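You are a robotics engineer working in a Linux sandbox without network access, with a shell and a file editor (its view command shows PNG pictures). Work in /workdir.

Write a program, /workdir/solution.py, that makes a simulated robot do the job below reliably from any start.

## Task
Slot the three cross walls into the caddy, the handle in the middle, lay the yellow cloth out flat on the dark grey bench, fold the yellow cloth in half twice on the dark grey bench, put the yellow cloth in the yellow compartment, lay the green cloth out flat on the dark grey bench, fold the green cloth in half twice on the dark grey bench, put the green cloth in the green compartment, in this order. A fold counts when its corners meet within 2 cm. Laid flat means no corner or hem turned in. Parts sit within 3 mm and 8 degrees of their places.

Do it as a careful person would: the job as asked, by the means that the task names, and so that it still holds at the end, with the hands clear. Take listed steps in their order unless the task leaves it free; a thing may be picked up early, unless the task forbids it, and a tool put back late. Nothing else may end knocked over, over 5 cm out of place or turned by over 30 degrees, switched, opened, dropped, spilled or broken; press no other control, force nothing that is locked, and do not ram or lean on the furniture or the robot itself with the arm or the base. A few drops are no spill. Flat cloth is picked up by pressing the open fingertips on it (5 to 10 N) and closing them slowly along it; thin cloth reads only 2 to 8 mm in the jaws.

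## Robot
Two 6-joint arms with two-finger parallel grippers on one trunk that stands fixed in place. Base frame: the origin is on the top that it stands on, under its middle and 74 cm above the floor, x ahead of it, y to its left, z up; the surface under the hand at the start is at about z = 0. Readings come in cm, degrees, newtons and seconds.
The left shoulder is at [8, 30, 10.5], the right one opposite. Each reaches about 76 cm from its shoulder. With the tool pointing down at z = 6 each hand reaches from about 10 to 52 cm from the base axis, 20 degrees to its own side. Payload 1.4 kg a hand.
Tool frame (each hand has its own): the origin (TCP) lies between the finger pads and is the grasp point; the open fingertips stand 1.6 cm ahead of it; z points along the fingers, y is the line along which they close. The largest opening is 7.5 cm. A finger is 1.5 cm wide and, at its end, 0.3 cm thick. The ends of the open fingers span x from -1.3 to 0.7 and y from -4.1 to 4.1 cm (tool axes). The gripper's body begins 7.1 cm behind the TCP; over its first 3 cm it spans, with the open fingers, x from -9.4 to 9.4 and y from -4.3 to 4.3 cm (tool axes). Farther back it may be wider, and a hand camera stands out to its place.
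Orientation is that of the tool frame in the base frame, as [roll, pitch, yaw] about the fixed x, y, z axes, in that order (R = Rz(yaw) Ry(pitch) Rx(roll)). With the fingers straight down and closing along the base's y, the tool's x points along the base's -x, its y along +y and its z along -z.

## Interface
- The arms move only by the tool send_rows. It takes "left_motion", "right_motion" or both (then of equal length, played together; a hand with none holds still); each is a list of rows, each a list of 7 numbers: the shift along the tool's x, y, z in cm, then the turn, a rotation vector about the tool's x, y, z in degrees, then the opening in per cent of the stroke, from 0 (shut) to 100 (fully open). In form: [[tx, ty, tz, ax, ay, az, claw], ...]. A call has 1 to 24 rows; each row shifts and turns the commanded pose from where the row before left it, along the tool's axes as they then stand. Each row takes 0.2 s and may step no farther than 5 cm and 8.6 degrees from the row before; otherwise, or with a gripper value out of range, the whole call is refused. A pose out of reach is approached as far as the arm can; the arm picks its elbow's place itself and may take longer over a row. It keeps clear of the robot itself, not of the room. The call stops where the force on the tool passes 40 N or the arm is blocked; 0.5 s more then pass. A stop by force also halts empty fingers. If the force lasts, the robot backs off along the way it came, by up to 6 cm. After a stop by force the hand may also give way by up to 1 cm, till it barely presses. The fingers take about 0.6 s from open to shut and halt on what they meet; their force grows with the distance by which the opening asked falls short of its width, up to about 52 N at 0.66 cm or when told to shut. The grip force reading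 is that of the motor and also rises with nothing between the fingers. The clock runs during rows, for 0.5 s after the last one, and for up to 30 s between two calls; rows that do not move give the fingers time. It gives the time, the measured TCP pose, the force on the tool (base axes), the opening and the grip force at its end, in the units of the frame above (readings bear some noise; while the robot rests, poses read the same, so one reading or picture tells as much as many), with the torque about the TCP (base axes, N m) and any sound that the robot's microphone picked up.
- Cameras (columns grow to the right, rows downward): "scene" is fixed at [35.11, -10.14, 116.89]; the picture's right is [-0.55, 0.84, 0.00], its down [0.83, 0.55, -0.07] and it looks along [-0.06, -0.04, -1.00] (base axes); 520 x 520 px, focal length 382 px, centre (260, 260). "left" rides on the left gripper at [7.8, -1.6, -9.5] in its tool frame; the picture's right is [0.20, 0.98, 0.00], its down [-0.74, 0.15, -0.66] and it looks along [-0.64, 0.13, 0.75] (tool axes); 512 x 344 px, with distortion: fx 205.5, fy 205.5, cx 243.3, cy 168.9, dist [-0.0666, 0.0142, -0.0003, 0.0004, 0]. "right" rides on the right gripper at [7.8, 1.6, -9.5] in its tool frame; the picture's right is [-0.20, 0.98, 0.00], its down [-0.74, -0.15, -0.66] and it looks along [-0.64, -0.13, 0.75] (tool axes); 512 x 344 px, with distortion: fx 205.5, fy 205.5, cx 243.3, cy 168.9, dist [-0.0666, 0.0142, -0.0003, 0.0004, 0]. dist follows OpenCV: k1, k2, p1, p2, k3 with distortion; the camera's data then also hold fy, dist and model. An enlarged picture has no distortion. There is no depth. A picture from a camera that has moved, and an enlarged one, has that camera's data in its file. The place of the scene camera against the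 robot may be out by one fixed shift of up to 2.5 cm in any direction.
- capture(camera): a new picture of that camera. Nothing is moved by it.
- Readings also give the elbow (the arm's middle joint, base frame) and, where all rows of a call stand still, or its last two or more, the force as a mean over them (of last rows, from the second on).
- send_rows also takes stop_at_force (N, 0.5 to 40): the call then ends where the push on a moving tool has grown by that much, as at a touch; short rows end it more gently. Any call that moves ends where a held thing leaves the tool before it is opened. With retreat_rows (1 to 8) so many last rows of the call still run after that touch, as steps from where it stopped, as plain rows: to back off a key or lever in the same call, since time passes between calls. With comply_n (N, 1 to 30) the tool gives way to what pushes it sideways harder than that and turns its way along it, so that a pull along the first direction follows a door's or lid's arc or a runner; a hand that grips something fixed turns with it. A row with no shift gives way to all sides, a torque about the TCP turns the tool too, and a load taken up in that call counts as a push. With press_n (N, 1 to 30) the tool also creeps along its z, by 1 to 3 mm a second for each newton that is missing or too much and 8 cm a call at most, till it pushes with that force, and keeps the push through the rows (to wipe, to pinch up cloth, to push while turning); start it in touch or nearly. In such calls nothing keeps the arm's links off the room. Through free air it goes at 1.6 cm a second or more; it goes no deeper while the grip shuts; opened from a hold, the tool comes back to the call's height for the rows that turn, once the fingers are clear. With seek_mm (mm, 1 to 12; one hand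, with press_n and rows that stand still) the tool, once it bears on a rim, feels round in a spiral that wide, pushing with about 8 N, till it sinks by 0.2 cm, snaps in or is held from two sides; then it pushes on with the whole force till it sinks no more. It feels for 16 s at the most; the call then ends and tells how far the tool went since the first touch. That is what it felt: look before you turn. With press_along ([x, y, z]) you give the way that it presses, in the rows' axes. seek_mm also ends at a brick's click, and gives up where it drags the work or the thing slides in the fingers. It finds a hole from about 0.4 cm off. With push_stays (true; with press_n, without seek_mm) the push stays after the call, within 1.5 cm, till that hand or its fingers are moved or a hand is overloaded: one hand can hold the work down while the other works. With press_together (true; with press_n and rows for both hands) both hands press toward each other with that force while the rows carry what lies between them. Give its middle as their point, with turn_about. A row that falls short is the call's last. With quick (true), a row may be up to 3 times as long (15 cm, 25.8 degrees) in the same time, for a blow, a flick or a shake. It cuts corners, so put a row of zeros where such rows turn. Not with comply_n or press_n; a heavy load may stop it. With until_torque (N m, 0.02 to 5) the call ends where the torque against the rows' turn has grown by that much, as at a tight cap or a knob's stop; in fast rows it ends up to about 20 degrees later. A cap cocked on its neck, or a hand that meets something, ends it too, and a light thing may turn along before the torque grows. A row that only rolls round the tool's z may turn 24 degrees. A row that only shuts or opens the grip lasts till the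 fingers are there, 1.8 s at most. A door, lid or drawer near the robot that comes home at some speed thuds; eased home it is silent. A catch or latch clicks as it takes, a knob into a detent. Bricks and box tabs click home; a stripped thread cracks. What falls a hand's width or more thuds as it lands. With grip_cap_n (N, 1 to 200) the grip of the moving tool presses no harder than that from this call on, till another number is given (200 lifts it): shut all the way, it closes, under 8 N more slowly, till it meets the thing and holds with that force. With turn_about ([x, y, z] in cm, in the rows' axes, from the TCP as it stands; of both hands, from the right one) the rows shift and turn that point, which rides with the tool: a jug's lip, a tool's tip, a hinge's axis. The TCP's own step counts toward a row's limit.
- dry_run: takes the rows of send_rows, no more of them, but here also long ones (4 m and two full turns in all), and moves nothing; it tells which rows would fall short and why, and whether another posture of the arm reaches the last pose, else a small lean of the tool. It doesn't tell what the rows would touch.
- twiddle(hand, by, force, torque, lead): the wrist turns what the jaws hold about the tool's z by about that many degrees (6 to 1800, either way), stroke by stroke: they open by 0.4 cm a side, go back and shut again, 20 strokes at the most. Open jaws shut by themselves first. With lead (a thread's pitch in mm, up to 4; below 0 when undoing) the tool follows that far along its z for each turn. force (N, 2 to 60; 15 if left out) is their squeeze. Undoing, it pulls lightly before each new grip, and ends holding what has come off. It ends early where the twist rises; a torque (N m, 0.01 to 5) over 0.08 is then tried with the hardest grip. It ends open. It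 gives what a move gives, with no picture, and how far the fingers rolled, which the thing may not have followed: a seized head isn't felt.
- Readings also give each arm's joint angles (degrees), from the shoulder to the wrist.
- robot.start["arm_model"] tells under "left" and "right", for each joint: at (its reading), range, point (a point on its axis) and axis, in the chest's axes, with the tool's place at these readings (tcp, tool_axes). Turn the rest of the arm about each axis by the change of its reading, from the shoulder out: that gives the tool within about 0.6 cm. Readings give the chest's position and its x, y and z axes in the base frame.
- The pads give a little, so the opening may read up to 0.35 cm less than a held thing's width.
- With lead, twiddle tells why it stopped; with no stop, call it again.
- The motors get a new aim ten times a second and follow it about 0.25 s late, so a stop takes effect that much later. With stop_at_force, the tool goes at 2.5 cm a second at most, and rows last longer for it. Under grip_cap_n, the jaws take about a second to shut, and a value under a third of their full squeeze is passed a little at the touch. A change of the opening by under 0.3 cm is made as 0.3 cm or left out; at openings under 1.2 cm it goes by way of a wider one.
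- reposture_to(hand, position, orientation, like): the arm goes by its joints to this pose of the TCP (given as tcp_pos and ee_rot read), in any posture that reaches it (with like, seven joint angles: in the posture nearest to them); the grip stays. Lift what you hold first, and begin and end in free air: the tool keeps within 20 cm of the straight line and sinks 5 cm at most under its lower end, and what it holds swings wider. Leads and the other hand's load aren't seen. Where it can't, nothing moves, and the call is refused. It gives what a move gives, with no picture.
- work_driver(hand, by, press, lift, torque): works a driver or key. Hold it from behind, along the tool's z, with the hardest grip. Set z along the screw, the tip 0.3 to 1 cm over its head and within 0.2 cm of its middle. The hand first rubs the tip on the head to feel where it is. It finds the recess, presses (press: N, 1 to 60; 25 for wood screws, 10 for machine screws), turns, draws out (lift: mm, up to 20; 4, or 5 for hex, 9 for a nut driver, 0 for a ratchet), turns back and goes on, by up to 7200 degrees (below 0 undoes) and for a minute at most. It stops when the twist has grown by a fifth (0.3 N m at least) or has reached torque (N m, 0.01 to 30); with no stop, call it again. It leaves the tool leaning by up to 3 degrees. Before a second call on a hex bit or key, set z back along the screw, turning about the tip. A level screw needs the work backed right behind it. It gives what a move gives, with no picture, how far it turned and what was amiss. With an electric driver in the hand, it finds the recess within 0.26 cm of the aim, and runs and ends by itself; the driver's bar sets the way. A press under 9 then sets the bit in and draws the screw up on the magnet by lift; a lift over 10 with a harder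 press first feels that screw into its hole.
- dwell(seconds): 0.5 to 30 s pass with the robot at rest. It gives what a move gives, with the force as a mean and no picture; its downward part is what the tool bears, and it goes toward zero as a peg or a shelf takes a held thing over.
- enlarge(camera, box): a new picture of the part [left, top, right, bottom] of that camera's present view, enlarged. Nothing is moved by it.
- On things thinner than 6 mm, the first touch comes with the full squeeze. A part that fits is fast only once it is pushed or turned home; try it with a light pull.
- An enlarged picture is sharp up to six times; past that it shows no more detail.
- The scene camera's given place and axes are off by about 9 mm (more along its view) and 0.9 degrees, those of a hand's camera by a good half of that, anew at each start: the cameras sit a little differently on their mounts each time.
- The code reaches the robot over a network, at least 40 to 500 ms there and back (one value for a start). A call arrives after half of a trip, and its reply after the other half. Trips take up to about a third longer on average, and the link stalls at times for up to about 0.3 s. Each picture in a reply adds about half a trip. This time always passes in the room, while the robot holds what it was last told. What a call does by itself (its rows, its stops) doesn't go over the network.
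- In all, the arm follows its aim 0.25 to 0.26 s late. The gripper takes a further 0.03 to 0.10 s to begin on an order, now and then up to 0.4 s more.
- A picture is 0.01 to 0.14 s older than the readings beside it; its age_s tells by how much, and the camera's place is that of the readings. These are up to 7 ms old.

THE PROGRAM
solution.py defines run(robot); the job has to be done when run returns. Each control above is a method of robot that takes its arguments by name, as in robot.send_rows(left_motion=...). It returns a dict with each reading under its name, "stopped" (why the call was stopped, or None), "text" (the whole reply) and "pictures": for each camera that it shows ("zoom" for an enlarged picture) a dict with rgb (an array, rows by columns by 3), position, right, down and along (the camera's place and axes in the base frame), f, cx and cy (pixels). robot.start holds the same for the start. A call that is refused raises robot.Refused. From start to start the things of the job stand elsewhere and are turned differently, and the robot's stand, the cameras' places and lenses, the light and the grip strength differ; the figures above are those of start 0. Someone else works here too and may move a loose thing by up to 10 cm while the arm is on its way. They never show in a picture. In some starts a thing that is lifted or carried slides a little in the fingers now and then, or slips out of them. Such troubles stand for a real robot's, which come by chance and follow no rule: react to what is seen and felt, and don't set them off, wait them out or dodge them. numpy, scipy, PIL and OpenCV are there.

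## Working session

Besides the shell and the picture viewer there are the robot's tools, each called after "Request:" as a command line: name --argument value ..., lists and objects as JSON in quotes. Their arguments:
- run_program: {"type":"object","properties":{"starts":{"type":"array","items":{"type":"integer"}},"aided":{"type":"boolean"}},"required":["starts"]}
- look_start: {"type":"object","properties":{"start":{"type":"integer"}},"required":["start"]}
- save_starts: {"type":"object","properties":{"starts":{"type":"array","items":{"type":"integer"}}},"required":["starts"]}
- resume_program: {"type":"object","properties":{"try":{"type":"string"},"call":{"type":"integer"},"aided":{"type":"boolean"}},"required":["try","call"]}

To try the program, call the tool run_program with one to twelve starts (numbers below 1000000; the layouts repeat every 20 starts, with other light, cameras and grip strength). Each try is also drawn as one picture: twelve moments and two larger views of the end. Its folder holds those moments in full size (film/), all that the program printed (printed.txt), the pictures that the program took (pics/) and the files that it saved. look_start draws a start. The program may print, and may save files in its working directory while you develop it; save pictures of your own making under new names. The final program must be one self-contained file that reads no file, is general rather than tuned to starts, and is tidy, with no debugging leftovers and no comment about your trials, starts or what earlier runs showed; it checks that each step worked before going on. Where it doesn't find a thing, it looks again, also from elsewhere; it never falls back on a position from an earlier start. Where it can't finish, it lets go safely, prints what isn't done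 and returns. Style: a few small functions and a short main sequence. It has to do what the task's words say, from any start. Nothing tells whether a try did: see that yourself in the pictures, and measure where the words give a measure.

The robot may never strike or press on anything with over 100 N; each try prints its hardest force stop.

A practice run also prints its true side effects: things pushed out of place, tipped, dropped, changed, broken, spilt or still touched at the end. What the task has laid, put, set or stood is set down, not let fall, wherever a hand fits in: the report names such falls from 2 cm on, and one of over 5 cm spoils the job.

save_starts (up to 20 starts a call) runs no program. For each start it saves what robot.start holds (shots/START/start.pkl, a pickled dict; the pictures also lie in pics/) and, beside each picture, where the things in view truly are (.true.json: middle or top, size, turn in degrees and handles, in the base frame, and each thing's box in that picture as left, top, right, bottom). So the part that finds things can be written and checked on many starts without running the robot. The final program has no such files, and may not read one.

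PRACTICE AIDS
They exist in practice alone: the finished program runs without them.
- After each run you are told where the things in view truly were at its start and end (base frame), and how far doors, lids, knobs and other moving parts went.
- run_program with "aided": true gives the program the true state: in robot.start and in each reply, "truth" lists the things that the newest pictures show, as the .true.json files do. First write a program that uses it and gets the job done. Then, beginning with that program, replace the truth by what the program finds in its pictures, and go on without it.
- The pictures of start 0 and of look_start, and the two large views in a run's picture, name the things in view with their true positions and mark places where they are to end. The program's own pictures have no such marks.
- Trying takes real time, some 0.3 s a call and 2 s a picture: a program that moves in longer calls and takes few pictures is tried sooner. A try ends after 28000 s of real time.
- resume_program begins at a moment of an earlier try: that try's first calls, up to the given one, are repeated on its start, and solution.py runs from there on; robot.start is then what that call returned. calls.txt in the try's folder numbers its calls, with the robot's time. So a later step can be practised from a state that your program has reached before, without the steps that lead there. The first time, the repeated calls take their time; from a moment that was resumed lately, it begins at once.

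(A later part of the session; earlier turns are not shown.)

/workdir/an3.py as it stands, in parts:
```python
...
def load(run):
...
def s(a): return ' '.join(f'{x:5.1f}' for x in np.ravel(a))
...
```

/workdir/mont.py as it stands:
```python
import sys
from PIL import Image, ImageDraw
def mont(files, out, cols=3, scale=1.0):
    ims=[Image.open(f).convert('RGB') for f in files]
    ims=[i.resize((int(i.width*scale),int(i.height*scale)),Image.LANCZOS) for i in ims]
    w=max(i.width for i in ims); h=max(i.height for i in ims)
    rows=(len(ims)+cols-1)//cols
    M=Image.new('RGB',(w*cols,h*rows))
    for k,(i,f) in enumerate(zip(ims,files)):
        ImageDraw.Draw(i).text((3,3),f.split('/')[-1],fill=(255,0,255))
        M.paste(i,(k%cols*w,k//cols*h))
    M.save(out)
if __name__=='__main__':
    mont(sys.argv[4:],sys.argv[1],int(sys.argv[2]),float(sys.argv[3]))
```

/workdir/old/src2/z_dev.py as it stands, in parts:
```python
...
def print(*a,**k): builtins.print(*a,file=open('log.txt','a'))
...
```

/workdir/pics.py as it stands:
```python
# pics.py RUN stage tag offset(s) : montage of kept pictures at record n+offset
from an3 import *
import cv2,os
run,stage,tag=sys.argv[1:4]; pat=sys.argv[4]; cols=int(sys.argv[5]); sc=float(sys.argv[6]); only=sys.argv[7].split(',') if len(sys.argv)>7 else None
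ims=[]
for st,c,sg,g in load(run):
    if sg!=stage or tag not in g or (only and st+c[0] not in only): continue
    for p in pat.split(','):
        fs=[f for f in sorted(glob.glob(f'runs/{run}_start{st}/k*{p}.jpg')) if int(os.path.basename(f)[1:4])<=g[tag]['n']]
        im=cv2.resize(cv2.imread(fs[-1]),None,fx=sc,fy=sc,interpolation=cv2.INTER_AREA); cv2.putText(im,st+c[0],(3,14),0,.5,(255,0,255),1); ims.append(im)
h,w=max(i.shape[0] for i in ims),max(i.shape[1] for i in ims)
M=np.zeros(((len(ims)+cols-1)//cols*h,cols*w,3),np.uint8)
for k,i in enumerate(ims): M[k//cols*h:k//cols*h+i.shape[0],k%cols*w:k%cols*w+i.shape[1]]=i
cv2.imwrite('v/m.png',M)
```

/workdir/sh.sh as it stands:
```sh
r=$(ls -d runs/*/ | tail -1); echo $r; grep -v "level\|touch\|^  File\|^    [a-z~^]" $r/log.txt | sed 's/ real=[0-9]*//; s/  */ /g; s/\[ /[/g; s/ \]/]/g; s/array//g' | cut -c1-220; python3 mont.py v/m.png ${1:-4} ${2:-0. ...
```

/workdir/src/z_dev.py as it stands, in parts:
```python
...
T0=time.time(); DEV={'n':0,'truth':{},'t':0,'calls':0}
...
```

```bash
cd /workdir && for s in 140 133; do echo "--- $s"; sed 's/ real=[0-9]*//; s/  */ /g; s/\[ /[/g' runs/079_start$s/log.txt | awk '/^## (yellow|green) call/{n++} {a[NR]=$0; if(/^## (yellow|green) call/) l=NR} END{for(i=l;i<=NR;i++) print a[i]}' | grep -E "see |slide|tug|spread|RETRY|span|swiv" | cut -c1-290 | sed 's/fill \[[^]]*\]//; s/top [0-9.]* d \[[^]]*\]//'; done; ls runs/079_start140/*c.jpg runs/079_start133/*c.jpg | wc -l
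```

```text
--- 140
 see yellow at [43.32 -65.01] 9.8 size [28.52 29.08] area 710 sides [26.91 25.8 27.59 24.59]  TRUE open 1.0  corners [60.7 -76.3 -2.7] [55.4 -48.9 0.1] [27.6 -54.7 0.1] [34.1 -82.1 0.3] err [0.9 1.9 1.1 3.2]
 slide [43.32 -65.01 0. ] -> [32.5 -24.88 0. ] by -10 cost -9 path [39. -55. 29.94 -14.28]
 see yellow at [33.37 -24.62] 5.7 size [29.26 28.69] area 773 sides [27.63 27.81 27.52 27.03]  TRUE open 1.0  corners [49.8 -37.8 0.1] [46.6 -9.9 0.1] [18.4 -12.6 0.1] [21.7 -40.6 0.3] err [0.7 0.1 0.8 0.9]
 tug [49.11 -37.29 0. ]
 see yellow at [35.8 -25.81] 6.4 size [29.36 28.72] area 775 sides [27.58 27.85 27.5 27.73]  TRUE open 1.0  corners [52.5 -38.7 0.1] [48.8 -10.7 0.1] [20.6 -14. 0.1] [24.4 -41.9 0.3] err [0.6 0.1 0.5 0.9]
 swivelled -6 r t=273.1 c=159 tip=[33.62 -25.02 0.09] d=[1.12 -0.14 0.08] dR=[-0. -2.7 0.6] F=[3.6 -2.2 7.9] w=7.49
 see yellow at [33.4 -25.1] 0.0 size [29. 28.4] area 765 sides [27.2 28. 27.13 26.3 ]  TRUE open 1.0  corners [48.5 -39.5 0.1] [48. -11.8 0.1] [19.6 -11.8 0.1] [20.5 -39.9 0.3] err [0.5 0.1 1.3 0.9]
 tug [47.7 -39.1 0. ]
 see yellow at [35.47 -26.46] 1.8 size [29.26 28.55] area 774 sides [27.38 27.77 27.3 27.66]  TRUE open 1.0  corners [51. -40.6 0.1] [49.7 -12.5 0.1] [21.3 -13.5 0.1] [22.7 -41.6 0.3] err [0.7 0.1 0.7 0.9]
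 swivelled -2 r t=308.1 c=179 tip=[33.24 -24.83 0.1 ] d=[0.74 0.04 0.03] dR=[0.9 -1.7 0.3] F=[4.1 -1.9 6.5] w=7.46
 see yellow at [33.4 -24.9] 0.0 size [29. 28.4] area 766 sides [27.4 28. 27.33 26.3 ]  TRUE open 1.0  corners [48.3 -39.5 0.1] [47.9 -11.5 0.1] [19.5 -11.6 0.1] [20.4 -39.7 0.3] err [0.6 0.2 1.2 0.8]
 spread [47. -11.4 0. ] [47.8 -38.6 0. ] angle 2
 span 22.3 taut 22.1 w [0.19, 0.19]
 span 23.8 taut 23.2 w [0.19, 0.19]
 span 25.3 taut 23.6 w [0.19, 0.19]
 see yellow at [33.96 -21.93] -1.2 size [28.37 28.25] area 748 sides [27.56 25.76 26.24 27.16]  TRUE open 1.0  corners [19.6 -35.8 0.7] [21.1 -10.4 2. ] [47.7 -8.5 0.1] [47.4 -36.6 0.1] err [0.4 1.3 0.4 0.7]
 tug [47.35 -8.6 0. ]
 see yellow at [36.16 -20.52] -3.8 size [28.46 28.4 ] area 752 sides [27.62 25.86 26.44 27.02]  TRUE open 1.0  corners [21.1 -33.8 0.8] [23.8 -8.3 2. ] [50.5 -7.7 0.1] [48.9 -35.7 0.1] err [0.4 1.2 0.4 0.8]
 tug [50.16 -7.81 0. ]
 see yellow at [38.14 -19.37] -7.8 size [28.22 28.7 ] area 750 sides [27.38 25.82 26.31 27.14]  TRUE open 1.0  corners [22.3 -31.8 0.7] [26.5 -6.3 2. ] [53. -7.3 0.1] [49.9 -35.1 0.1] err [0.5 1. 0.4 0.7]
 spread [52.6 -7.6 0. ] [49. -34.8 0. ] angle -8
 swivelled 8 r t=436.5 c=256 tip=[31.36 -22.88 0.18] d=[1.15 0.24 0.17] dR=[0.5 -2.6 -0.7] F=[4.7 -0.8 8.3] w=7.49
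 see yellow at [32.38 -23.2 ] -10.1 size [27.94 28.5 ] area 741 sides [27.3 25.8 24.68 26.06]  TRUE open 1.0  corners [15.9 -34.8 0.7] [21.4 -9.6 2. ] [48. -12.2 0.1] [43.1 -39.6 0.1] err [0.6 1. 2.4 0.7]
 spread [47.4 -12.4 0. ] [42.4 -39.2 0. ] angle -11
RETRY lay_flat Lost('the fingers did not get all the layers')
 see yellow at [32.17 -23.29] -8.3 size [27.73 28.23] area 726 sides [26.71 25.49 25.77 24.07]  TRUE open 1.0  corners [16.2 -35.4 0.7] [21.1 -10. 2. ] [47.5 -12.4 0.1] [42.7 -38.9 0.1] err [0.5 1.2 2.4 0.7]
 spread [47. -12.6 0. ] [41.8 -38.8 0. ] angle -11
RETRY lay_flat Lost('the fingers did not get all the layers')
 see yellow at [32.17 -23.21] -7.7 size [27.73 28.23] area 725 sides [26.71 25.46 26.05 23.5 ]  TRUE open 1.0  corners [16.4 -35.6 0.6] [21. -10. 2.] [47.3 -12.1 0.1] [42.4 -38.8 0.4] err [0.5 1.1 2.4 0.6]
 spread [46.8 -12.4 0. ] [41.6 -38.6 0. ] angle -11
 span 21.8 taut 21.9 w [0.19, 0.19]
 span 23.3 taut 23.1 w [0.19, 0.19]
 span 24.8 taut 23.3 w [0.19, 0.19]
 see yellow at [31.87 -24.68] -8.9 size [26.24 28.24] area 664 sides [26.91 24.56 26.35 23.35]  TRUE open 0.92  corners [43. -40.9 0.1] [44.6 -14.8 0.1] [20.6 -9.7 1.5] [22.1 -36.7 0.2] err [1.4 0.5 2.7 0.9]
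 spread [45.4 -13.8 0. ] [42.2 -40.4 0. ] angle -7
 span 21.2 taut 20.9 w [0.19, 0.19]
 span 22.7 taut 22.2 w [0.19, 0.19]
 span 24.2 taut 22.6 w [0.19, 0.19]
 see yellow at [33.18 -21.69] -1.8 size [25.74 28.2 ] area 685 sides [26.76 24.05 25.91 24.76]  TRUE open 0.93  corners [20.8 -36.1 0.7] [21.9 -10.3 1.6] [45.2 -9.4 0.1] [44.8 -36.6 0.1] err [0.7 1.4 1.5 1. ]
 spread [45.2 -8.6 0. ] [45. -35.2 0. ] angle -0
 span 21.5 taut 21.4 w [0.19, 0.19]
 span 23.0 taut 22.7 w [0.19, 0.19]
 span 24.5 taut 23.0 w [0.19, 0.19]
--- 133
 see green at [19.13 -62.2 ] 8.5 size [19.64 21.85] area 324 sides [16.85 18.79 21.44 14.15]  TRUE open 0.45  corners [13.6 -74.9 0.2] [27.5 -71.9 0.1] [27.7 -54.3 0.1] [8.9 -53.3 0.1]
 slide [19.13 -62.2 0. ] -> [32.5 -58.2 0. ] by -9 cost -4 path [25. -59. 38.78 -55.91]
 see green at [27.78 -62.24] -10.2 size [27.52 24.41] area 577 sides [19.81 26.68 22.74 24.76]  TRUE open 0.79  corners [12.7 -71.8 0.3] [38.1 -72.2 0.1] [43.8 -53. 0.1] [16.6 -49.2 0.1]
 slide [27.78 -62.24 0. ] -> [32.5 -25.01 0. ] by 10 cost -5 path [30. -55. 33.41 -17.49]
 see green at [32.12 -27.73] -1.7 size [28. 28.45] area 728 sides [27.38 27.05 26.23 23.86]  TRUE open 1.0  corners [18.4 -42.1 0.2] [45.3 -42.3 0.1] [46.4 -14.5 0.1] [18.6 -14.6 0.1] err [0.6 0.3 2.8 0.7]
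 spread [45.6 -14.6 0. ] [44.8 -41.8 0. ] angle -2
 swivelled 2 r t=555.3 c=300 tip=[30.97 -23.71 0.13] d=[1.05 -0.39 0.15] dR=[0. -2.3 0.5] F=[3.5 -1.8 8.6] w=7.44
 see green at [31.31 -24.05] -0.5 size [27.98 27.9 ] area 719 sides [26.33 27.16 26.48 24.72]  TRUE open 0.99  corners [17.5 -38.7 0.2] [44.3 -38. 0.1] [45.3 -11.3 0.1] [17.6 -10.8 0.1] err [0.5 0.2 2. 0.6]
 spread [45. -11.8 0. ] [43.4 -38. 0. ] angle -3
 span 21.8 taut 21.8 w [0.24, 0.18]
 span 23.3 taut 23.3 w [0.24, 0.18]
 span 24.8 taut 23.6 w [0.24, 0.18]
 see green at [33.2 -23.2] 0.0 size [27.8 28.6] area 738 sides [27.57 26.7 26.75 26.36]  TRUE open 0.99  corners [47.5 -37.7 0.1] [20.6 -36.9 0.1] [19.8 -9.9 0.8] [47.3 -9.7 0.1] err [0.6 0.3 0.2 0.8]
 tug [46.8 -37.35 0. ]
 see green at [35.24 -24.25] 0.5 size [28.31 28.31] area 740 sides [27.45 26.82 26.68 26.75]  TRUE open 1.0  corners [50. -38.4 0.1] [22.7 -38.5 0.1] [21.2 -11.6 0.8] [48.7 -10.4 0.1] err [0.6 0.2 0.2 0.8]
 tug [21.3 -11.7 0. ]
 see green at [34.1 -22.8] 0.0 size [28. 28.6] area 740 sides [27.4 26.9 27.11 26.3 ]  TRUE open 1.0  corners [48.4 -37.3 0.1] [21.4 -36.8 0.1] [20.4 -9.6 0.8] [48. -9.3 0.1] err [0.5 0.2 0.1 0.8]
 spread [47.2 -9.4 0. ] [47.8 -36.6 0. ] angle 1
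 span 23.0 taut 22.8 w [0.21, 0.18]
 span 24.5 taut 23.7 w [0.21, 0.18]
 span 26.0 taut 24.0 w [0.21, 0.18]
 see green at [32.51 -22.92] -1.3 size [22.79 28.39] area 588 sides [27.28 21.15 26.67 19.38]  TRUE open 0.81  corners [23.4 -36.9 1.8] [42.2 -37. 0.8] [43.9 -9.4 0.1] [25.2 -10.7 0.9]
 spread [43.2 -9.6 0. ] [42. -36.6 0. ] angle -3
 span 22.3 taut 22.4 w [0.18, 0.18]
 span 23.8 taut 23.4 w [0.18, 0.18]
 span 25.3 taut 23.7 w [0.18, 0.18]
 see green at [32.21 -23.48] 2.3 size [24.87 28.97] area 650 sides [26.8 23.55 26.61 23.35]  TRUE open 0.89  corners [44.9 -37.6 0.1] [23.6 -36.1 2.3] [20.8 -10. 1.7] [43.7 -10.6 0.1] err [0.7 1.4 2.6 0.5]
 spread [43.2 -10.8 0. ] [44.2 -37.4 0. ] angle 2
 span 22.4 taut 22.5 w [0.21, 0.18]
 span 23.9 taut 23.2 w [0.21, 0.18]
 span 25.4 taut 23.5 w [0.21, 0.18]
 see green at [31.22 -19.96] 16.8 size [27.73 28.57] area 694 sides [25.42 23.85 26.35 27.13]  TRUE open 0.96  corners [22.5 -37.6 0.1] [48.2 -29.1 1.5] [37.8 -4.4 0.1] [16.6 -11.5 2.4] err [2.1 0.1 0.4 0.2]
 spread [39.6 -5.4 0. ] [48.2 -29.2 0. ] angle 20
 swivelled -20 r t=891.4 c=512 tip=[31.45 -21.78 0.12] d=[1.29 -0.17 0.11] dR=[-0.4 -2.7 1.1] F=[3.2 2.5 8.1] w=7.47
 see green at [31.15 -21.39] 8.7 size [26.51 28.39] area 670 sides [26.28 23.42 26.44 26.02]  TRUE open 0.89  corners [20.6 -37.5 0.1] [46.1 -32.8 1.5] [39.8 -7.3 0.1] [18.2 -10.8 2. ] err [1.6 0.1 0.4 0.3]
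 spread [41.2 -7.2 0. ] [46.2 -32.8 0. ] angle 11
 span 20.7 taut 20.6 w [0.21, 0.18]
 span 22.2 taut 21.8 w [0.21, 0.18]
 span 23.7 taut 22.2 w [0.21, 0.18]
 see green at [32.85 -21.65] 5.5 size [26.22 27.8 ] area 621 sides [25.07 23.08 25.95 24.83]  TRUE open 0.85  corners [47.7 -34.2 0.1] [21.1 -34.5 0.5] [21.6 -9.6 0.1] [43.6 -9.2 0.1] err [0.6 1.7 1.8 0.7]
 spread [42.8 -9.2 0. ] [47. -33.8 0. ] angle 10
 span 20.8 taut 20.7 w [0.18, 0.18]
 span 22.3 taut 22.4 w [0.18, 0.18]
 span 23.8 taut 23.3 w [0.18, 0.18]
 span 25.3 taut 23.6 w [0.18, 0.18]
 see green at [32.67 -21.63] 1.5 size [26.68 29.08] area 687 sides [25.76 24.63 26.71 25.82]  TRUE open 0.93  corners [20. -36.6 0.5] [46.1 -32.4 1.6] [45.3 -7.4 0.1] [20.2 -9.8 1.6] err [0.6 0.4 0.3 1.3]
 spread [44.8 -7.8 0. ] [46.2 -32.8 0. ] angle 3
 span 20.1 taut 20.0 w [0.24, 0.18]
 span 21.6 taut 21.4 w [0.24, 0.18]
 span 23.1 taut 21.8 w [0.24, 0.18]
 see green at [30.92 -22.89] 0.7 size [27.22 28.34] area 702 sides [26.77 22.98 25.82 25.2 ]  TRUE open 0.97  corners [43.4 -37. 0.1] [19.1 -37. 0.1] [19.1 -10.3 1.4] [41.9 -11.5 0.1] err [1.7 0.7 0.3 1.2]
 spread [44. -12.4 0. ] [44.6 -36.2 0. ] angle 1
 span 19.4 taut 19.4 w [0.21, 0.18]
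 span 20.9 taut 20.7 w [0.21, 0.18]
 span 22.4 taut 21.4 w [0.21, 0.18]
36
```

```bash
cd /workdir && python3 mont.py v/m.png 5 0.8 $(ls runs/079_start140/*c.jpg | head -5) $(ls runs/079_start133/*c.jpg | tail -14 | head -5) $(ls runs/079_start135/*c.jpg | head -5); sed 's/ real=[0-9]*//; s/  */ /g' runs/079_start143/log.txt | cut -c1-200 | grep -v "guess\|locate share\|shares" | head -70
```

```text
survey share 0.49 [0.54 0.47 0.42 0.54 0.49 0.57] misfits [1.38 2.01 0.85 1.05 0.27 1.93] caddy [29.25 5.47 0. ] 0.56
 left [ 0.11 0.15 0.26 5.04 0.38 -1.83 0.06 0.2 -0.26 -0.05 0.15 0.56 0.06 -0.15 0.23]
 right [-0.11 0.16 0.15 4. 0.97 -3.39 -0.01 -0.21 -0.12 0.26 0.1 0.59 -0.06 0.22 0.03]
== slot 0 place 0 grasp [0. 0. 3.7] lean 12
 before grip r t=37.5 c=19 tip=[ 26.26 -16.42 4.16] d=[ 0.22 0.2 -0.03] dR=[ 0.3 -0.5 0.1] F=[-0.3 -0.9 0.7] w=2.6
 gripped r t=38.9 c=20 tip=[ 26.26 -16.4 4.12] d=[ 0.22 0.21 -0.07] dR=[ 0.3 -0.5 0. ] F=[ 0. -1.1 1.5] w=0.41
 watch share 0.48 [ 0.08 -0.14 -0.1 ] [-0.02 -0.11 -0.25]
 watch share 0.54 [-0.03 -0.13 -0.05] [-0.04 0.07 -0.24]
 align off [0.93 0.04 2.05] true [ 0. -0.6 6.5] yaw 0 tilt 2 z [6.6, 13.6] caddy [31.0, 5.5] 90.0
 align off [0.11 0.04 0.82] true [-0.1 0.1 5.3] yaw 0 tilt 0 z [5.7, 12.1] caddy [31.0, 5.5] 90.0
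 align off [0.05 0.19 0.14] true [-0.2 0. 4.4] yaw 0 tilt 0 z [4.9, 11.1] caddy [31.0, 5.5] 90.0
 mouth r t=67.0 c=39 tip=[29.43 5.74 6.34] d=[ 0.15 -0.18 -0.07] dR=[-0.3 -0.3 -0.2] F=[2.4 5.3 0.4] w=0.41
 half down r t=70.4 c=40 tip=[29.23 5.85 5.24] d=[-0.04 -0.06 -0.07] dR=[0. 0. 0.3] F=[1.1 2.8 0.1] w=0.41
 half off [0.16 0.01 0.94] [-0.16 -0. 0.89] true [ 0. -0.2 0.9] yaw 0 tilt 0 z [1.3, 7.6] caddy [31.0, 5.5] 90.0
 sunk 0.03 0.08 [-0.01 0. 0.06] true [ 0. -0.1 0. ] yaw 0 tilt 0 z [0.5, 6.7] caddy [31.0, 5.5] 90.0
 released [ 0. -0.1 0. ] yaw 0 tilt 0 z [0.5, 6.7] caddy [31.0, 5.5] 90.0
== slot 1 place -3.2 grasp [0. 0. 1.8] lean 39
 before grip r t=85.1 c=50 tip=[ 24.96 -19.32 2.3 ] d=[ 0.16 0.09 -0.12] dR=[ 0.1 -0.3 -0.1] F=[-0.4 -1.8 -1.4] w=2.63
 gripped r t=86.5 c=51 tip=[ 24.99 -19.29 2.35] d=[ 0.19 0.12 -0.07] dR=[ 0.3 -0.3 -0.2] F=[-0.3 -1.7 1. ] w=0.4
 watch share 0.51 [-0.07 -0.01 0.23] [-0.01 0.17 0.26]
 watch share 0.46 [-0.07 -0.03 0.23] [-0.05 0.09 0.21]
 align off [0.9 0.54 2.23] true [-0.5 -0.4 7.05] yaw 0 tilt 1 z [7.4, 11.3] caddy [31.0, 5.5] 90.0
 align off [0.41 0.33 0.91] true [0.3 0.5 5.45] yaw -1 tilt 0 z [5.9, 9.5] caddy [31.0, 5.5] 90.0
 align off [0.3 0.24 1.15] true [0.2 0.3 5.65] yaw 0 tilt 2 z [6.0, 9.9] caddy [31.0, 5.5] 90.0
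 align off [0.04 0.17 0.05] true [0.1 0.3 4.55] yaw 0 tilt 1 z [4.9, 8.7] caddy [31.0, 5.5] 90.0
 mouth r t=115.2 c=74 tip=[48.17 5.99 4.56] d=[-0.05 0.03 0.13] dR=[-0.2 0. 0.1] F=[6.3 3.8 2.1] w=0.4
 half down r t=118.6 c=75 tip=[48.74 6.77 5.29] d=[0.52 0.81 1.97] dR=[ 2.6 -1.8 0.9] F=[5.7 2.7 6.3] w=0.4
 stuck drift -0.50 true [0.7 0.9 3.05] yaw 1 tilt 4 z [3.0, 7.6] caddy [31.0, 5.6] 90.0
 align off [0.26 0.68 1.33] true [-0.5 0.1 5.85] yaw 1 tilt 1 z [6.1, 10.1] caddy [31.0, 5.6] 90.0
 align off [0.04 0.42 0.23] true [0.3 0.1 4.45] yaw 0 tilt 0 z [4.9, 8.5] caddy [31.0, 5.6] 90.0
 align off [0.08 0.05 0.11] true [-0. 0.3 4.75] yaw 0 tilt 0 z [5.2, 8.7] caddy [31.0, 5.6] 90.0
 mouth r t=133.2 c=90 tip=[47.87 6. 4.88] d=[ 0.16 -0.09 0.42] dR=[-0. -0.2 -0.1] F=[6.5 3.8 3.4] w=0.4
 half down r t=136.6 c=91 tip=[48.57 6.85 5.14] d=[0.86 0.77 1.78] dR=[ 2.8 -2.4 0.7] F=[5.3 2.6 5.2] w=0.4
 stuck drift -0.60 true [0.5 1. 2.85] yaw 1 tilt 5 z [2.6, 7.6] caddy [31.0, 5.6] 90.0
 align off [0.25 0.7 1.79] true [-0.5 0.2 6.15] yaw 1 tilt 2 z [6.2, 10.6] caddy [31.0, 5.5] 90.0
 align off [0.36 0.16 1.33] true [ 0.1 -0.3 3.45] yaw -1 tilt 1 z [3.8, 7.5] caddy [31.0, 5.5] 90.0
 align off [0.24 0.22 1.04] true [0.4 0.2 5.85] yaw 0 tilt 2 z [6.2, 10.0] caddy [31.0, 5.5] 90.0
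 align off [0.61 0.72 0.74] true [0.6 0.3 5.25] yaw 0 tilt 2 z [5.7, 9.4] caddy [31.0, 5.5] 90.0
 align off [0.52 0.16 0.31] true [-0.1 -0.5 4.35] yaw 0 tilt 1 z [4.8, 8.5] caddy [31.0, 5.5] 90.0
 mouth r t=161.1 c=117 tip=[48.11 5.5 4.55] d=[ 0.35 -0.13 0. ] dR=[ 0.1 -0.1 0. ] F=[8. 2.7 2.9] w=0.4
 half down r t=164.6 c=118 tip=[48.37 6.25 4.48] d=[0.61 0.63 1.03] dR=[ 1.5 -2.1 1.3] F=[6.7 3.5 5. ] w=0.4
 half off [0.35 0. 2.92] [0.33 0. 2.35] true [0.4 0.44 2.15] yaw 2 tilt 3 z [2.3, 6.5] caddy [30.9, 5.9] 89.0
 stuck drift -0.60 true [0.4 0.34 2.15] yaw 2 tilt 3 z [2.3, 6.5] caddy [30.9, 5.9] 89.0
 align off [0.37 0.32 2.12] true [-0.29 -0.48 6.05] yaw 0 tilt 3 z [6.0, 10.6] caddy [30.9, 5.9] 89.0
 align off [0.38 0.08 0.2 ] true [ 0.01 -0.47 4.65] yaw -1 tilt 1 z [4.9, 8.8] caddy [30.9, 5.9] 89.0
 align off [0.18 0.15 0.3 ] true [ 0.01 -0.17 4.45] yaw -1 tilt 0 z [4.9, 8.5] caddy [30.9, 5.9] 89.0
 mouth r t=179.2 c=134 tip=[47.66 5.71 4.82] d=[ 0.28 -0.19 0.29] dR=[-0.1 -0.3 -0.4] F=[5.3 3.8 2.6] w=0.4
 half down r t=182.7 c=135 tip=[48.04 6.54 4.29] d=[0.66 0.63 0.86] dR=[ 1.4 -2.2 1.1] F=[5.4 2.2 4.5] w=0.4
 half off [0.62 0.01 2.61] [ 0.61 -0. 2.09] true [0.09 0.63 2.05] yaw 1 tilt 3 z [2.1, 6.5] caddy [30.9, 5.9] 89.0
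 stuck drift -0.60 true [0.09 0.63 2.05] yaw 1 tilt 3 z [2.1, 6.5] caddy [30.9, 5.9] 89.0
 align off [0.09 0.57 2.34] true [-0.49 -0.18 6.15] yaw 0 tilt 4 z [5.9, 10.8] caddy [30.9, 5.9] 89.0
 align off [0.21 0.06 0.37] true [ 0.01 -0.37 4.75] yaw -1 tilt 1 z [5.0, 9.0] caddy [30.9, 5.9] 89.0
 mouth r t=194.0 c=147 tip=[47.89 5.52 4.54] d=[ 0.44 -0.06 0.19] dR=[ 0.4 -0.7 0. ] F=[6.2 2.7 1. ] w=0.4
 half down r t=197.5 c=148 tip=[48.06 6.21 4.23] d=[0.61 0.64 0.98] dR=[ 1.7 -2.4 1.2] F=[3.7 1.7 5.6] w=0.41
 SHIFT cloth caddy [31. 5.5 90. ] [30.8 6.4 87. ] call 149
 half off [0.18 0.01 2.85] [ 0.16 -0. 2.19] true [0.31 0.4 2.05] yaw 2 tilt 4 z [2.1, 6.5] caddy [30.8, 6.4] 87.0
 stuck drift -0.60 true [0.31 0.4 2.05] yaw 2 tilt 4 z [2.1, 6.5] caddy [30.8, 6.4] 87.0
 levelling [ 38.16 -27.19 1.67]
 levelled r t=211.4 c=156 tip=[ 38.37 -27.34 1.35] d=[ 0.21 -0.16 -0.32] dR=[-0.3 -0.6 -0.7] F=[1.3 1.8 7.6] w=0.4
 align off [0.58 0.73 2.5 ] true [-0.28 0.07 6.95] yaw 3 tilt 2 z [7.1, 11.3] caddy [30.8, 6.4] 87.0
 align off [0.87 0.3 1.28] true [0.19 0.66 5.65] yaw -1 tilt 1 z [5.9, 9.9] caddy [30.8, 6.5] 88.0
 align off [0.18 0.32 0.62] true [-0.28 -0.15 4.05] yaw -1 tilt 1 z [4.5, 8.0] caddy [30.8, 6.5] 88.0
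 align off [0.13 0.04 0.16] true [-0.08 -0.15 4.55] yaw -1 tilt 1 z [5.0, 8.5] caddy [30.8, 6.5] 88.0
 mouth r t=235.3 c=176 tip=[47.4 5.85 4.98] d=[ 0.25 -0.05 0.74] dR=[ 0.4 -0.5 -0.3] F=[6.1 3.5 3.4] w=0.4
 half down r t=238.8 c=177 tip=[47.4 5.95 2.28] d=[ 0.26 0.06 -0.86] dR=[-0.4 -0.2 0.3] F=[5.7 3.1 2.3] w=0.4
 half off [0.07 0.01 0.07] [-0.07 -0. 0.06] true [ 0.02 -0.24 0.05] yaw -1 tilt 0 z [0.5, 4.0] caddy [30.4, 6.5] 88.0
 sunk 0.08 0.07 [-0.07 0. 0.07] true [ 0.02 -0.24 0.05] yaw -1 tilt 0 z [0.5, 4.0] caddy [30.4, 6.5] 88.0
 released [ 0.02 -0.24 0.05] yaw -1 tilt 0 z [0.5, 4.0] caddy [30.4, 6.5] 88.0
== slot -1 place 3.2 grasp [0. 0. 1.8] lean 0
 before grip r t=251.2 c=186 tip=[ 27.12 -13.3 2.36] d=[ 0.06 -0.08 0.06] dR=[-0.4 -0. -0.1] F=[0.4 0.9 1.1] w=2.64
```

View /workdir/v/m.png

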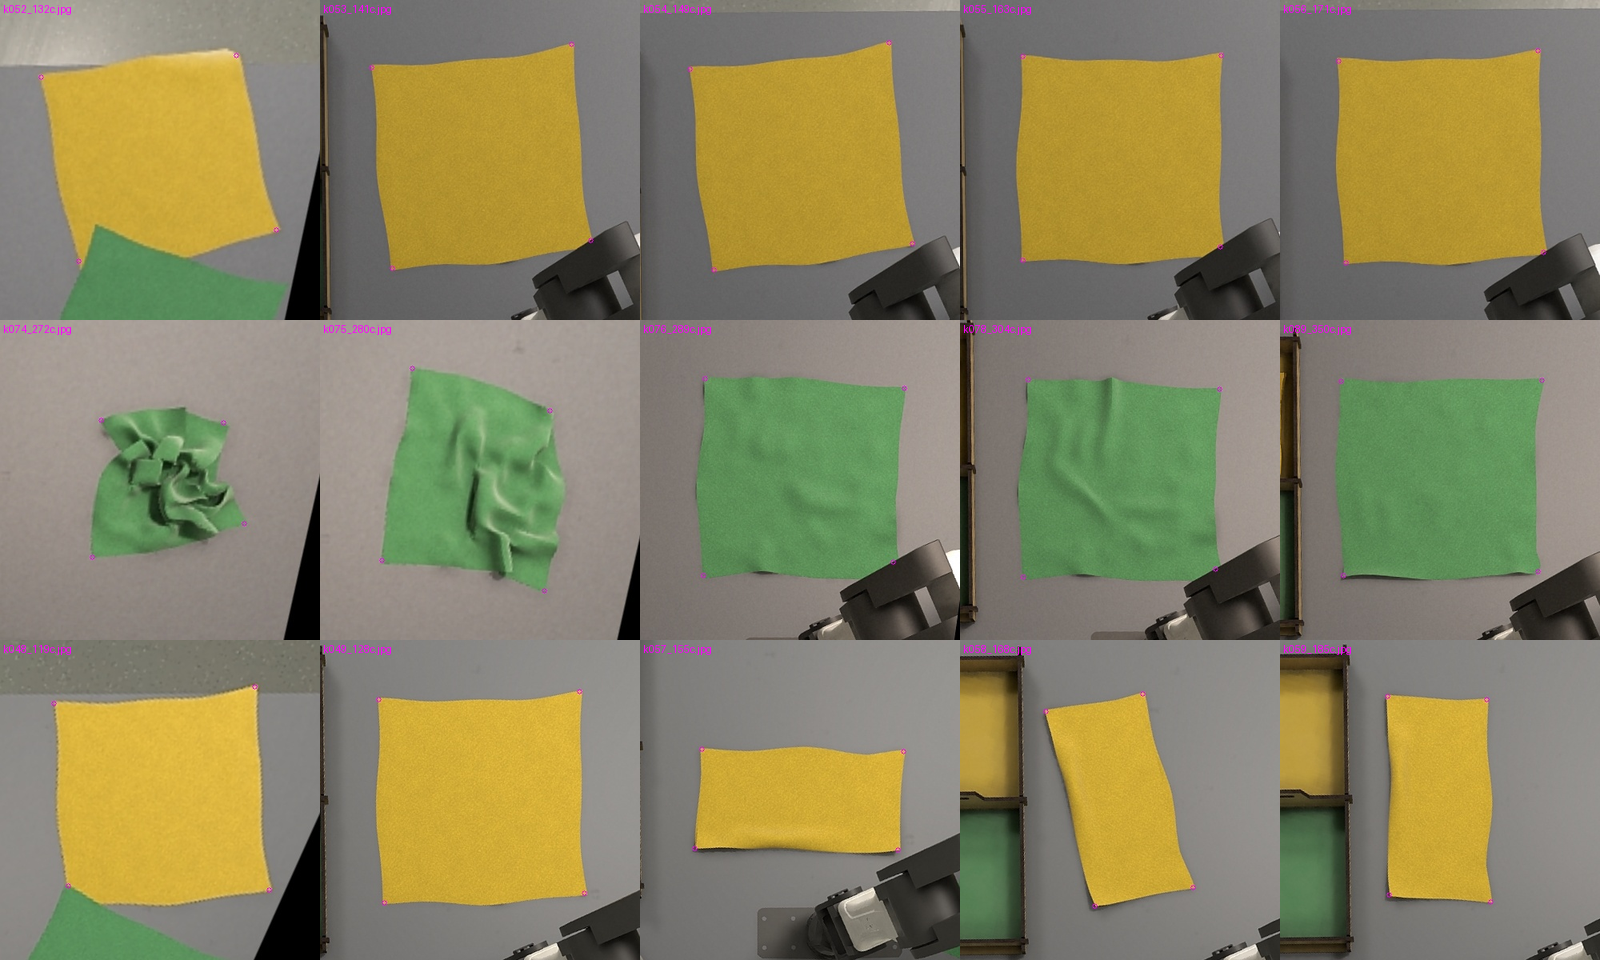

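```bash
cd /workdir && cat an3.py | head -30; cat > an16.py <<'E'
from an3 import *
for run in sys.argv[1].split(','):
  for st,c,sg,g in load(run):
    if sg!='twice' or 'done' not in g: continue
    B,P,D,E=[g[k]['P'] for k in ('before','pinched','down','done')]; T=np.array(g['down']['tips'])[1]; T0=np.array(g['pinched']['tips'])[1]
    near=np.argsort(B[:,0])[:2]; far=np.argsort(B[:,0])[2:]; N=D[near].mean(0)
    print(f"{st}{c[0]} depth {B[far,0].mean()-T0[0]:.1f} in {T0[1]-B[far,1].mean():.1f} nearmove {s((D-P)[near,:2].mean(0))} tip {s(T-N)} held {s(D[far[0]]-T)} {s(D[far[1]]-T)} | end {s(E[far[0]]-N)} {s(E[far[1]]-N)} near {s(E[near].mean(0)-N)}")
E
python3 an16.py 079; grep -A12 "PAR twice" runs/079_start132/log.txt | head -5; awk '/PAR twice/,/yellowtwice/' runs/079_start132/log.txt | grep hem;  awk '/PAR twice/,/yellowtwice/' runs/079_start137/log.txt | grep hem | head -3
```

```text
import json,glob,sys,numpy as np,itertools
np.set_printoptions(precision=1,suppress=True,linewidth=200)
def load(run):
    for f in sorted(glob.glob(f'runs/{run}_start*/rec.jsonl')):
        G={}
        k=0
        for l in open(f):
            d=json.loads(l); d['P']=np.array(d['P'])
            if d['tag']=='before': k+=1
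            G.setdefault((k,d['colour'],d['stage']),{})[d['tag']]=d
        for key,g in G.items(): yield f.split('/')[1][9:],key[1],key[2],g
def s(a): return ' '.join(f'{x:5.1f}' for x in np.ravel(a))
if __name__=='__main__':
  for st,c,stage,g in load(sys.argv[1]):
    if stage!=sys.argv[2] or 'before' not in g: continue
    P=g['before']['P']; o=np.lexsort((-P[:,1],-np.sign(P[:,0]))) 
    print(st,c,g['before']['par'],'n',g['before']['n'])
    for t in sys.argv[3].split(','):
        if t in g: d=g[t]; print(f'  {t:8s}','|'.join(s(p) for p in d['P'][o]),' T',s(d['tips'][0]),'|',s(d['tips'][1]),'w',d['w'])
132y depth 3.6 in 3.8 nearmove  -1.7   0.3 tip   4.3   4.5   1.4 held   1.0  -3.7   0.8   0.3  -3.5   0.0 | end  -0.4   0.9   0.8   0.9   1.1   1.2 near  -0.3  -0.0   0.0
132g depth 3.4 in 3.6 nearmove  -1.5  -0.4 tip   4.0   5.0   1.2 held   0.4  -3.0  -0.3   0.4  -4.1   0.4 | end   1.2   2.3   2.0  -1.0   1.5   0.5 near  -1.3   0.4   0.0
133y depth 3.3 in 3.9 nearmove  -0.5   0.1 tip   2.9   4.2   1.5 held   1.3  -4.0   0.4   0.4  -3.7  -0.2 | end  -1.2   0.0   0.9  -0.2   0.4   1.7 near  -0.0   0.0   0.1
134y depth 3.8 in 4.2 nearmove  -0.6   0.1 tip   2.9   5.4   1.6 held  -0.1  -4.2  -0.1   0.9  -3.4   1.4 | end  -0.5   1.5   0.9  -2.0   2.0   0.9 near  -0.1   0.0   0.0
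134g depth 3.4 in 4.0 nearmove  -0.2  -0.1 tip   3.0   4.0   1.6 held   0.7  -3.8   0.6   0.0  -3.6  -0.0 | end  -1.3   0.1   0.5  -0.3   0.4   1.2 near  -0.0   0.1   0.0
135y depth 3.7 in 4.6 nearmove  -0.7   0.1 tip   2.9   4.3   1.4 held   2.0  -3.9   0.7   2.2  -3.4   1.4 | end  -0.2  -0.5   0.3  -1.4  -0.2   0.3 near  -0.1   0.0   0.0
135g depth 4.9 in 4.3 nearmove  -0.6   0.2 tip   1.6   4.5   1.6 held   3.0  -2.2   1.9   3.5  -2.6   2.3 | end  -0.4   0.3   0.2  -1.8   0.1   0.1 near  -0.1   0.0   0.0
136y depth 3.6 in 3.7 nearmove  -0.5   0.2 tip   2.9   4.0   1.4 held   1.2  -3.5   0.3   0.4  -3.3  -0.2 | end  -1.2   0.3   1.0  -0.5   0.6   1.1 near   0.0   0.0   0.0
136g depth 4.4 in 3.8 nearmove  -1.0   0.2 tip   2.6   4.0   1.4 held   1.6  -3.7   0.5   1.0  -3.6  -0.2 | end  -1.0   0.4   1.1   0.0   0.4   1.5 near   0.0   0.0   0.0
137y depth 3.8 in 3.7 nearmove  -1.4   0.4 tip   4.7   3.4   1.5 held   0.2  -3.7  -0.1   0.7  -3.5   0.9 | end   1.0  -0.1   1.0   0.1  -0.0   1.0 near  -0.1   0.1   0.1
137g depth 4.2 in 3.7 nearmove  -1.2   0.1 tip   3.5   3.9   1.5 held   1.2  -3.5   0.3   0.8  -3.5  -0.4 | end  -1.0   0.2   0.8   0.4   0.1   1.5 near  -0.1   0.1   0.0
138y depth 3.9 in 4.1 nearmove  -1.1   0.1 tip   3.3   4.0   1.4 held   2.1  -3.4   0.5   1.9  -3.4   1.5 | end  -0.1  -0.3   0.4  -1.0  -0.2   0.5 near  -0.2   0.1   0.0
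138g depth 3.8 in 3.8 nearmove  -0.9   0.1 tip   2.2   5.3   1.5 held   0.0  -3.5  -0.1   0.4  -3.6   0.6 | end  -1.2   2.2   1.4  -2.9   2.4   0.8 near  -0.1   0.1   0.1
139y depth 4.1 in 4.0 nearmove  -1.1   0.1 tip   3.1   4.2   1.4 held   1.2  -3.9   0.5   0.4  -3.6  -0.2 | end  -1.0   0.2   0.8   0.0   0.6   1.6 near  -0.1   0.0   0.1
139g depth 6.2 in 4.2 nearmove  -2.3   0.0 tip   3.9   4.1   1.9 held   2.2  -3.5   1.2   2.1  -3.9   1.4 | end  -2.1  -0.6   0.0  -2.9  -0.7  -0.1 near  -0.0   0.0  -0.1
141y depth 3.6 in 4.2 nearmove  -0.8   0.2 tip   3.6   4.1   1.4 held   1.3  -3.0   2.3   1.0  -3.7  -0.0 | end  -1.1   0.4   0.4   0.1   0.0   0.8 near   0.0  -0.0   0.1
141g depth 3.7 in 3.9 nearmove  -1.6  -0.8 tip   3.1   5.9   1.5 held   0.3  -3.4  -0.4   0.8  -3.6   0.3 | end  -0.3   2.6   1.1  -1.8   2.7   0.6 near  -0.1  -0.0   0.0
142y depth 3.7 in 3.6 nearmove  -0.9   0.3 tip   3.1   3.6   1.5 held   1.2  -3.6   0.5   0.4  -3.4  -0.1 | end  -1.1  -0.1   0.8  -0.3   0.3   1.1 near   0.0   0.0   0.0
142g depth 3.9 in 3.6 nearmove  -0.3   0.1 tip   2.8   4.1   1.6 held   0.4  -3.5  -0.2   1.0  -3.8   0.3 | end  -0.2   0.5   1.5  -1.3   0.3   0.8 near  -0.1   0.0   0.0
PAR twice {}
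  touch r t=323.8 c=199 real=419 tip=[ 25.32 -25.98   0.18] d=[-0.32 -0.08  0.08] dR=[-0.1  0.6 -0.1] F=[ 0.9 -0.2  6.2] w=7.5
  level 0.31 push 8.0 r t=325.2 c=200 real=422 tip=[ 25.34 -25.99   0.15] d=[-0.3  -0.09  0.05] dR=[-0.1  0.6 -0.1] F=[ 0.2  0.3 12.9] w=7.5
  level -0.18 push 8.0 r t=325.9 c=201 real=423 tip=[ 25.34 -25.92   0.17] d=[-0.29 -0.03  0.1 ] dR=[0.7 0.5 0. ] F=[-1.  -2.6 10.9] w=7.5
  level -0.13 push 8.0 r t=326.7 c=202 real=425 tip=[ 25.34 -25.99   0.15] d=[-0.29 -0.1   0.11] dR=[ 0.2  0.5 -0.2] F=[ 1.   0.  12.1] w=7.5
   hem [ 0.6  -0.14] hidden False held True
   hem [ 0.18 -0.6 ] hidden False held True
   hem [0.07 0.3 ] hidden False held True
   hem [ 0.25 -0.26] hidden False held True
   hem [ 0.25 -0.39] hidden False held True
   hem [0.06 0.21] hidden False held True
   hem [ 0.11 -0.29] hidden False held True
   hem [ 0.29 -0.18] hidden False held False
   hem [ 0.19 -0.38] hidden False held True
```

```bash
cd /workdir && python3 pics.py 079 twice pinched pir 5 0.6 >/dev/null; cp v/m.png v/m1.png; python3 mont.py v/m.png 7 0.8 $(for s in 132 133 134 135 136 137 138 139 141 142; do ls runs/079_start$s/p*.png | head -1;  done) $(for s in 132 134 135 136 137 138 139 141 142; do ls runs/079_start$s/p*.png | tail -1;  done)
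```

```text
(no output)
```

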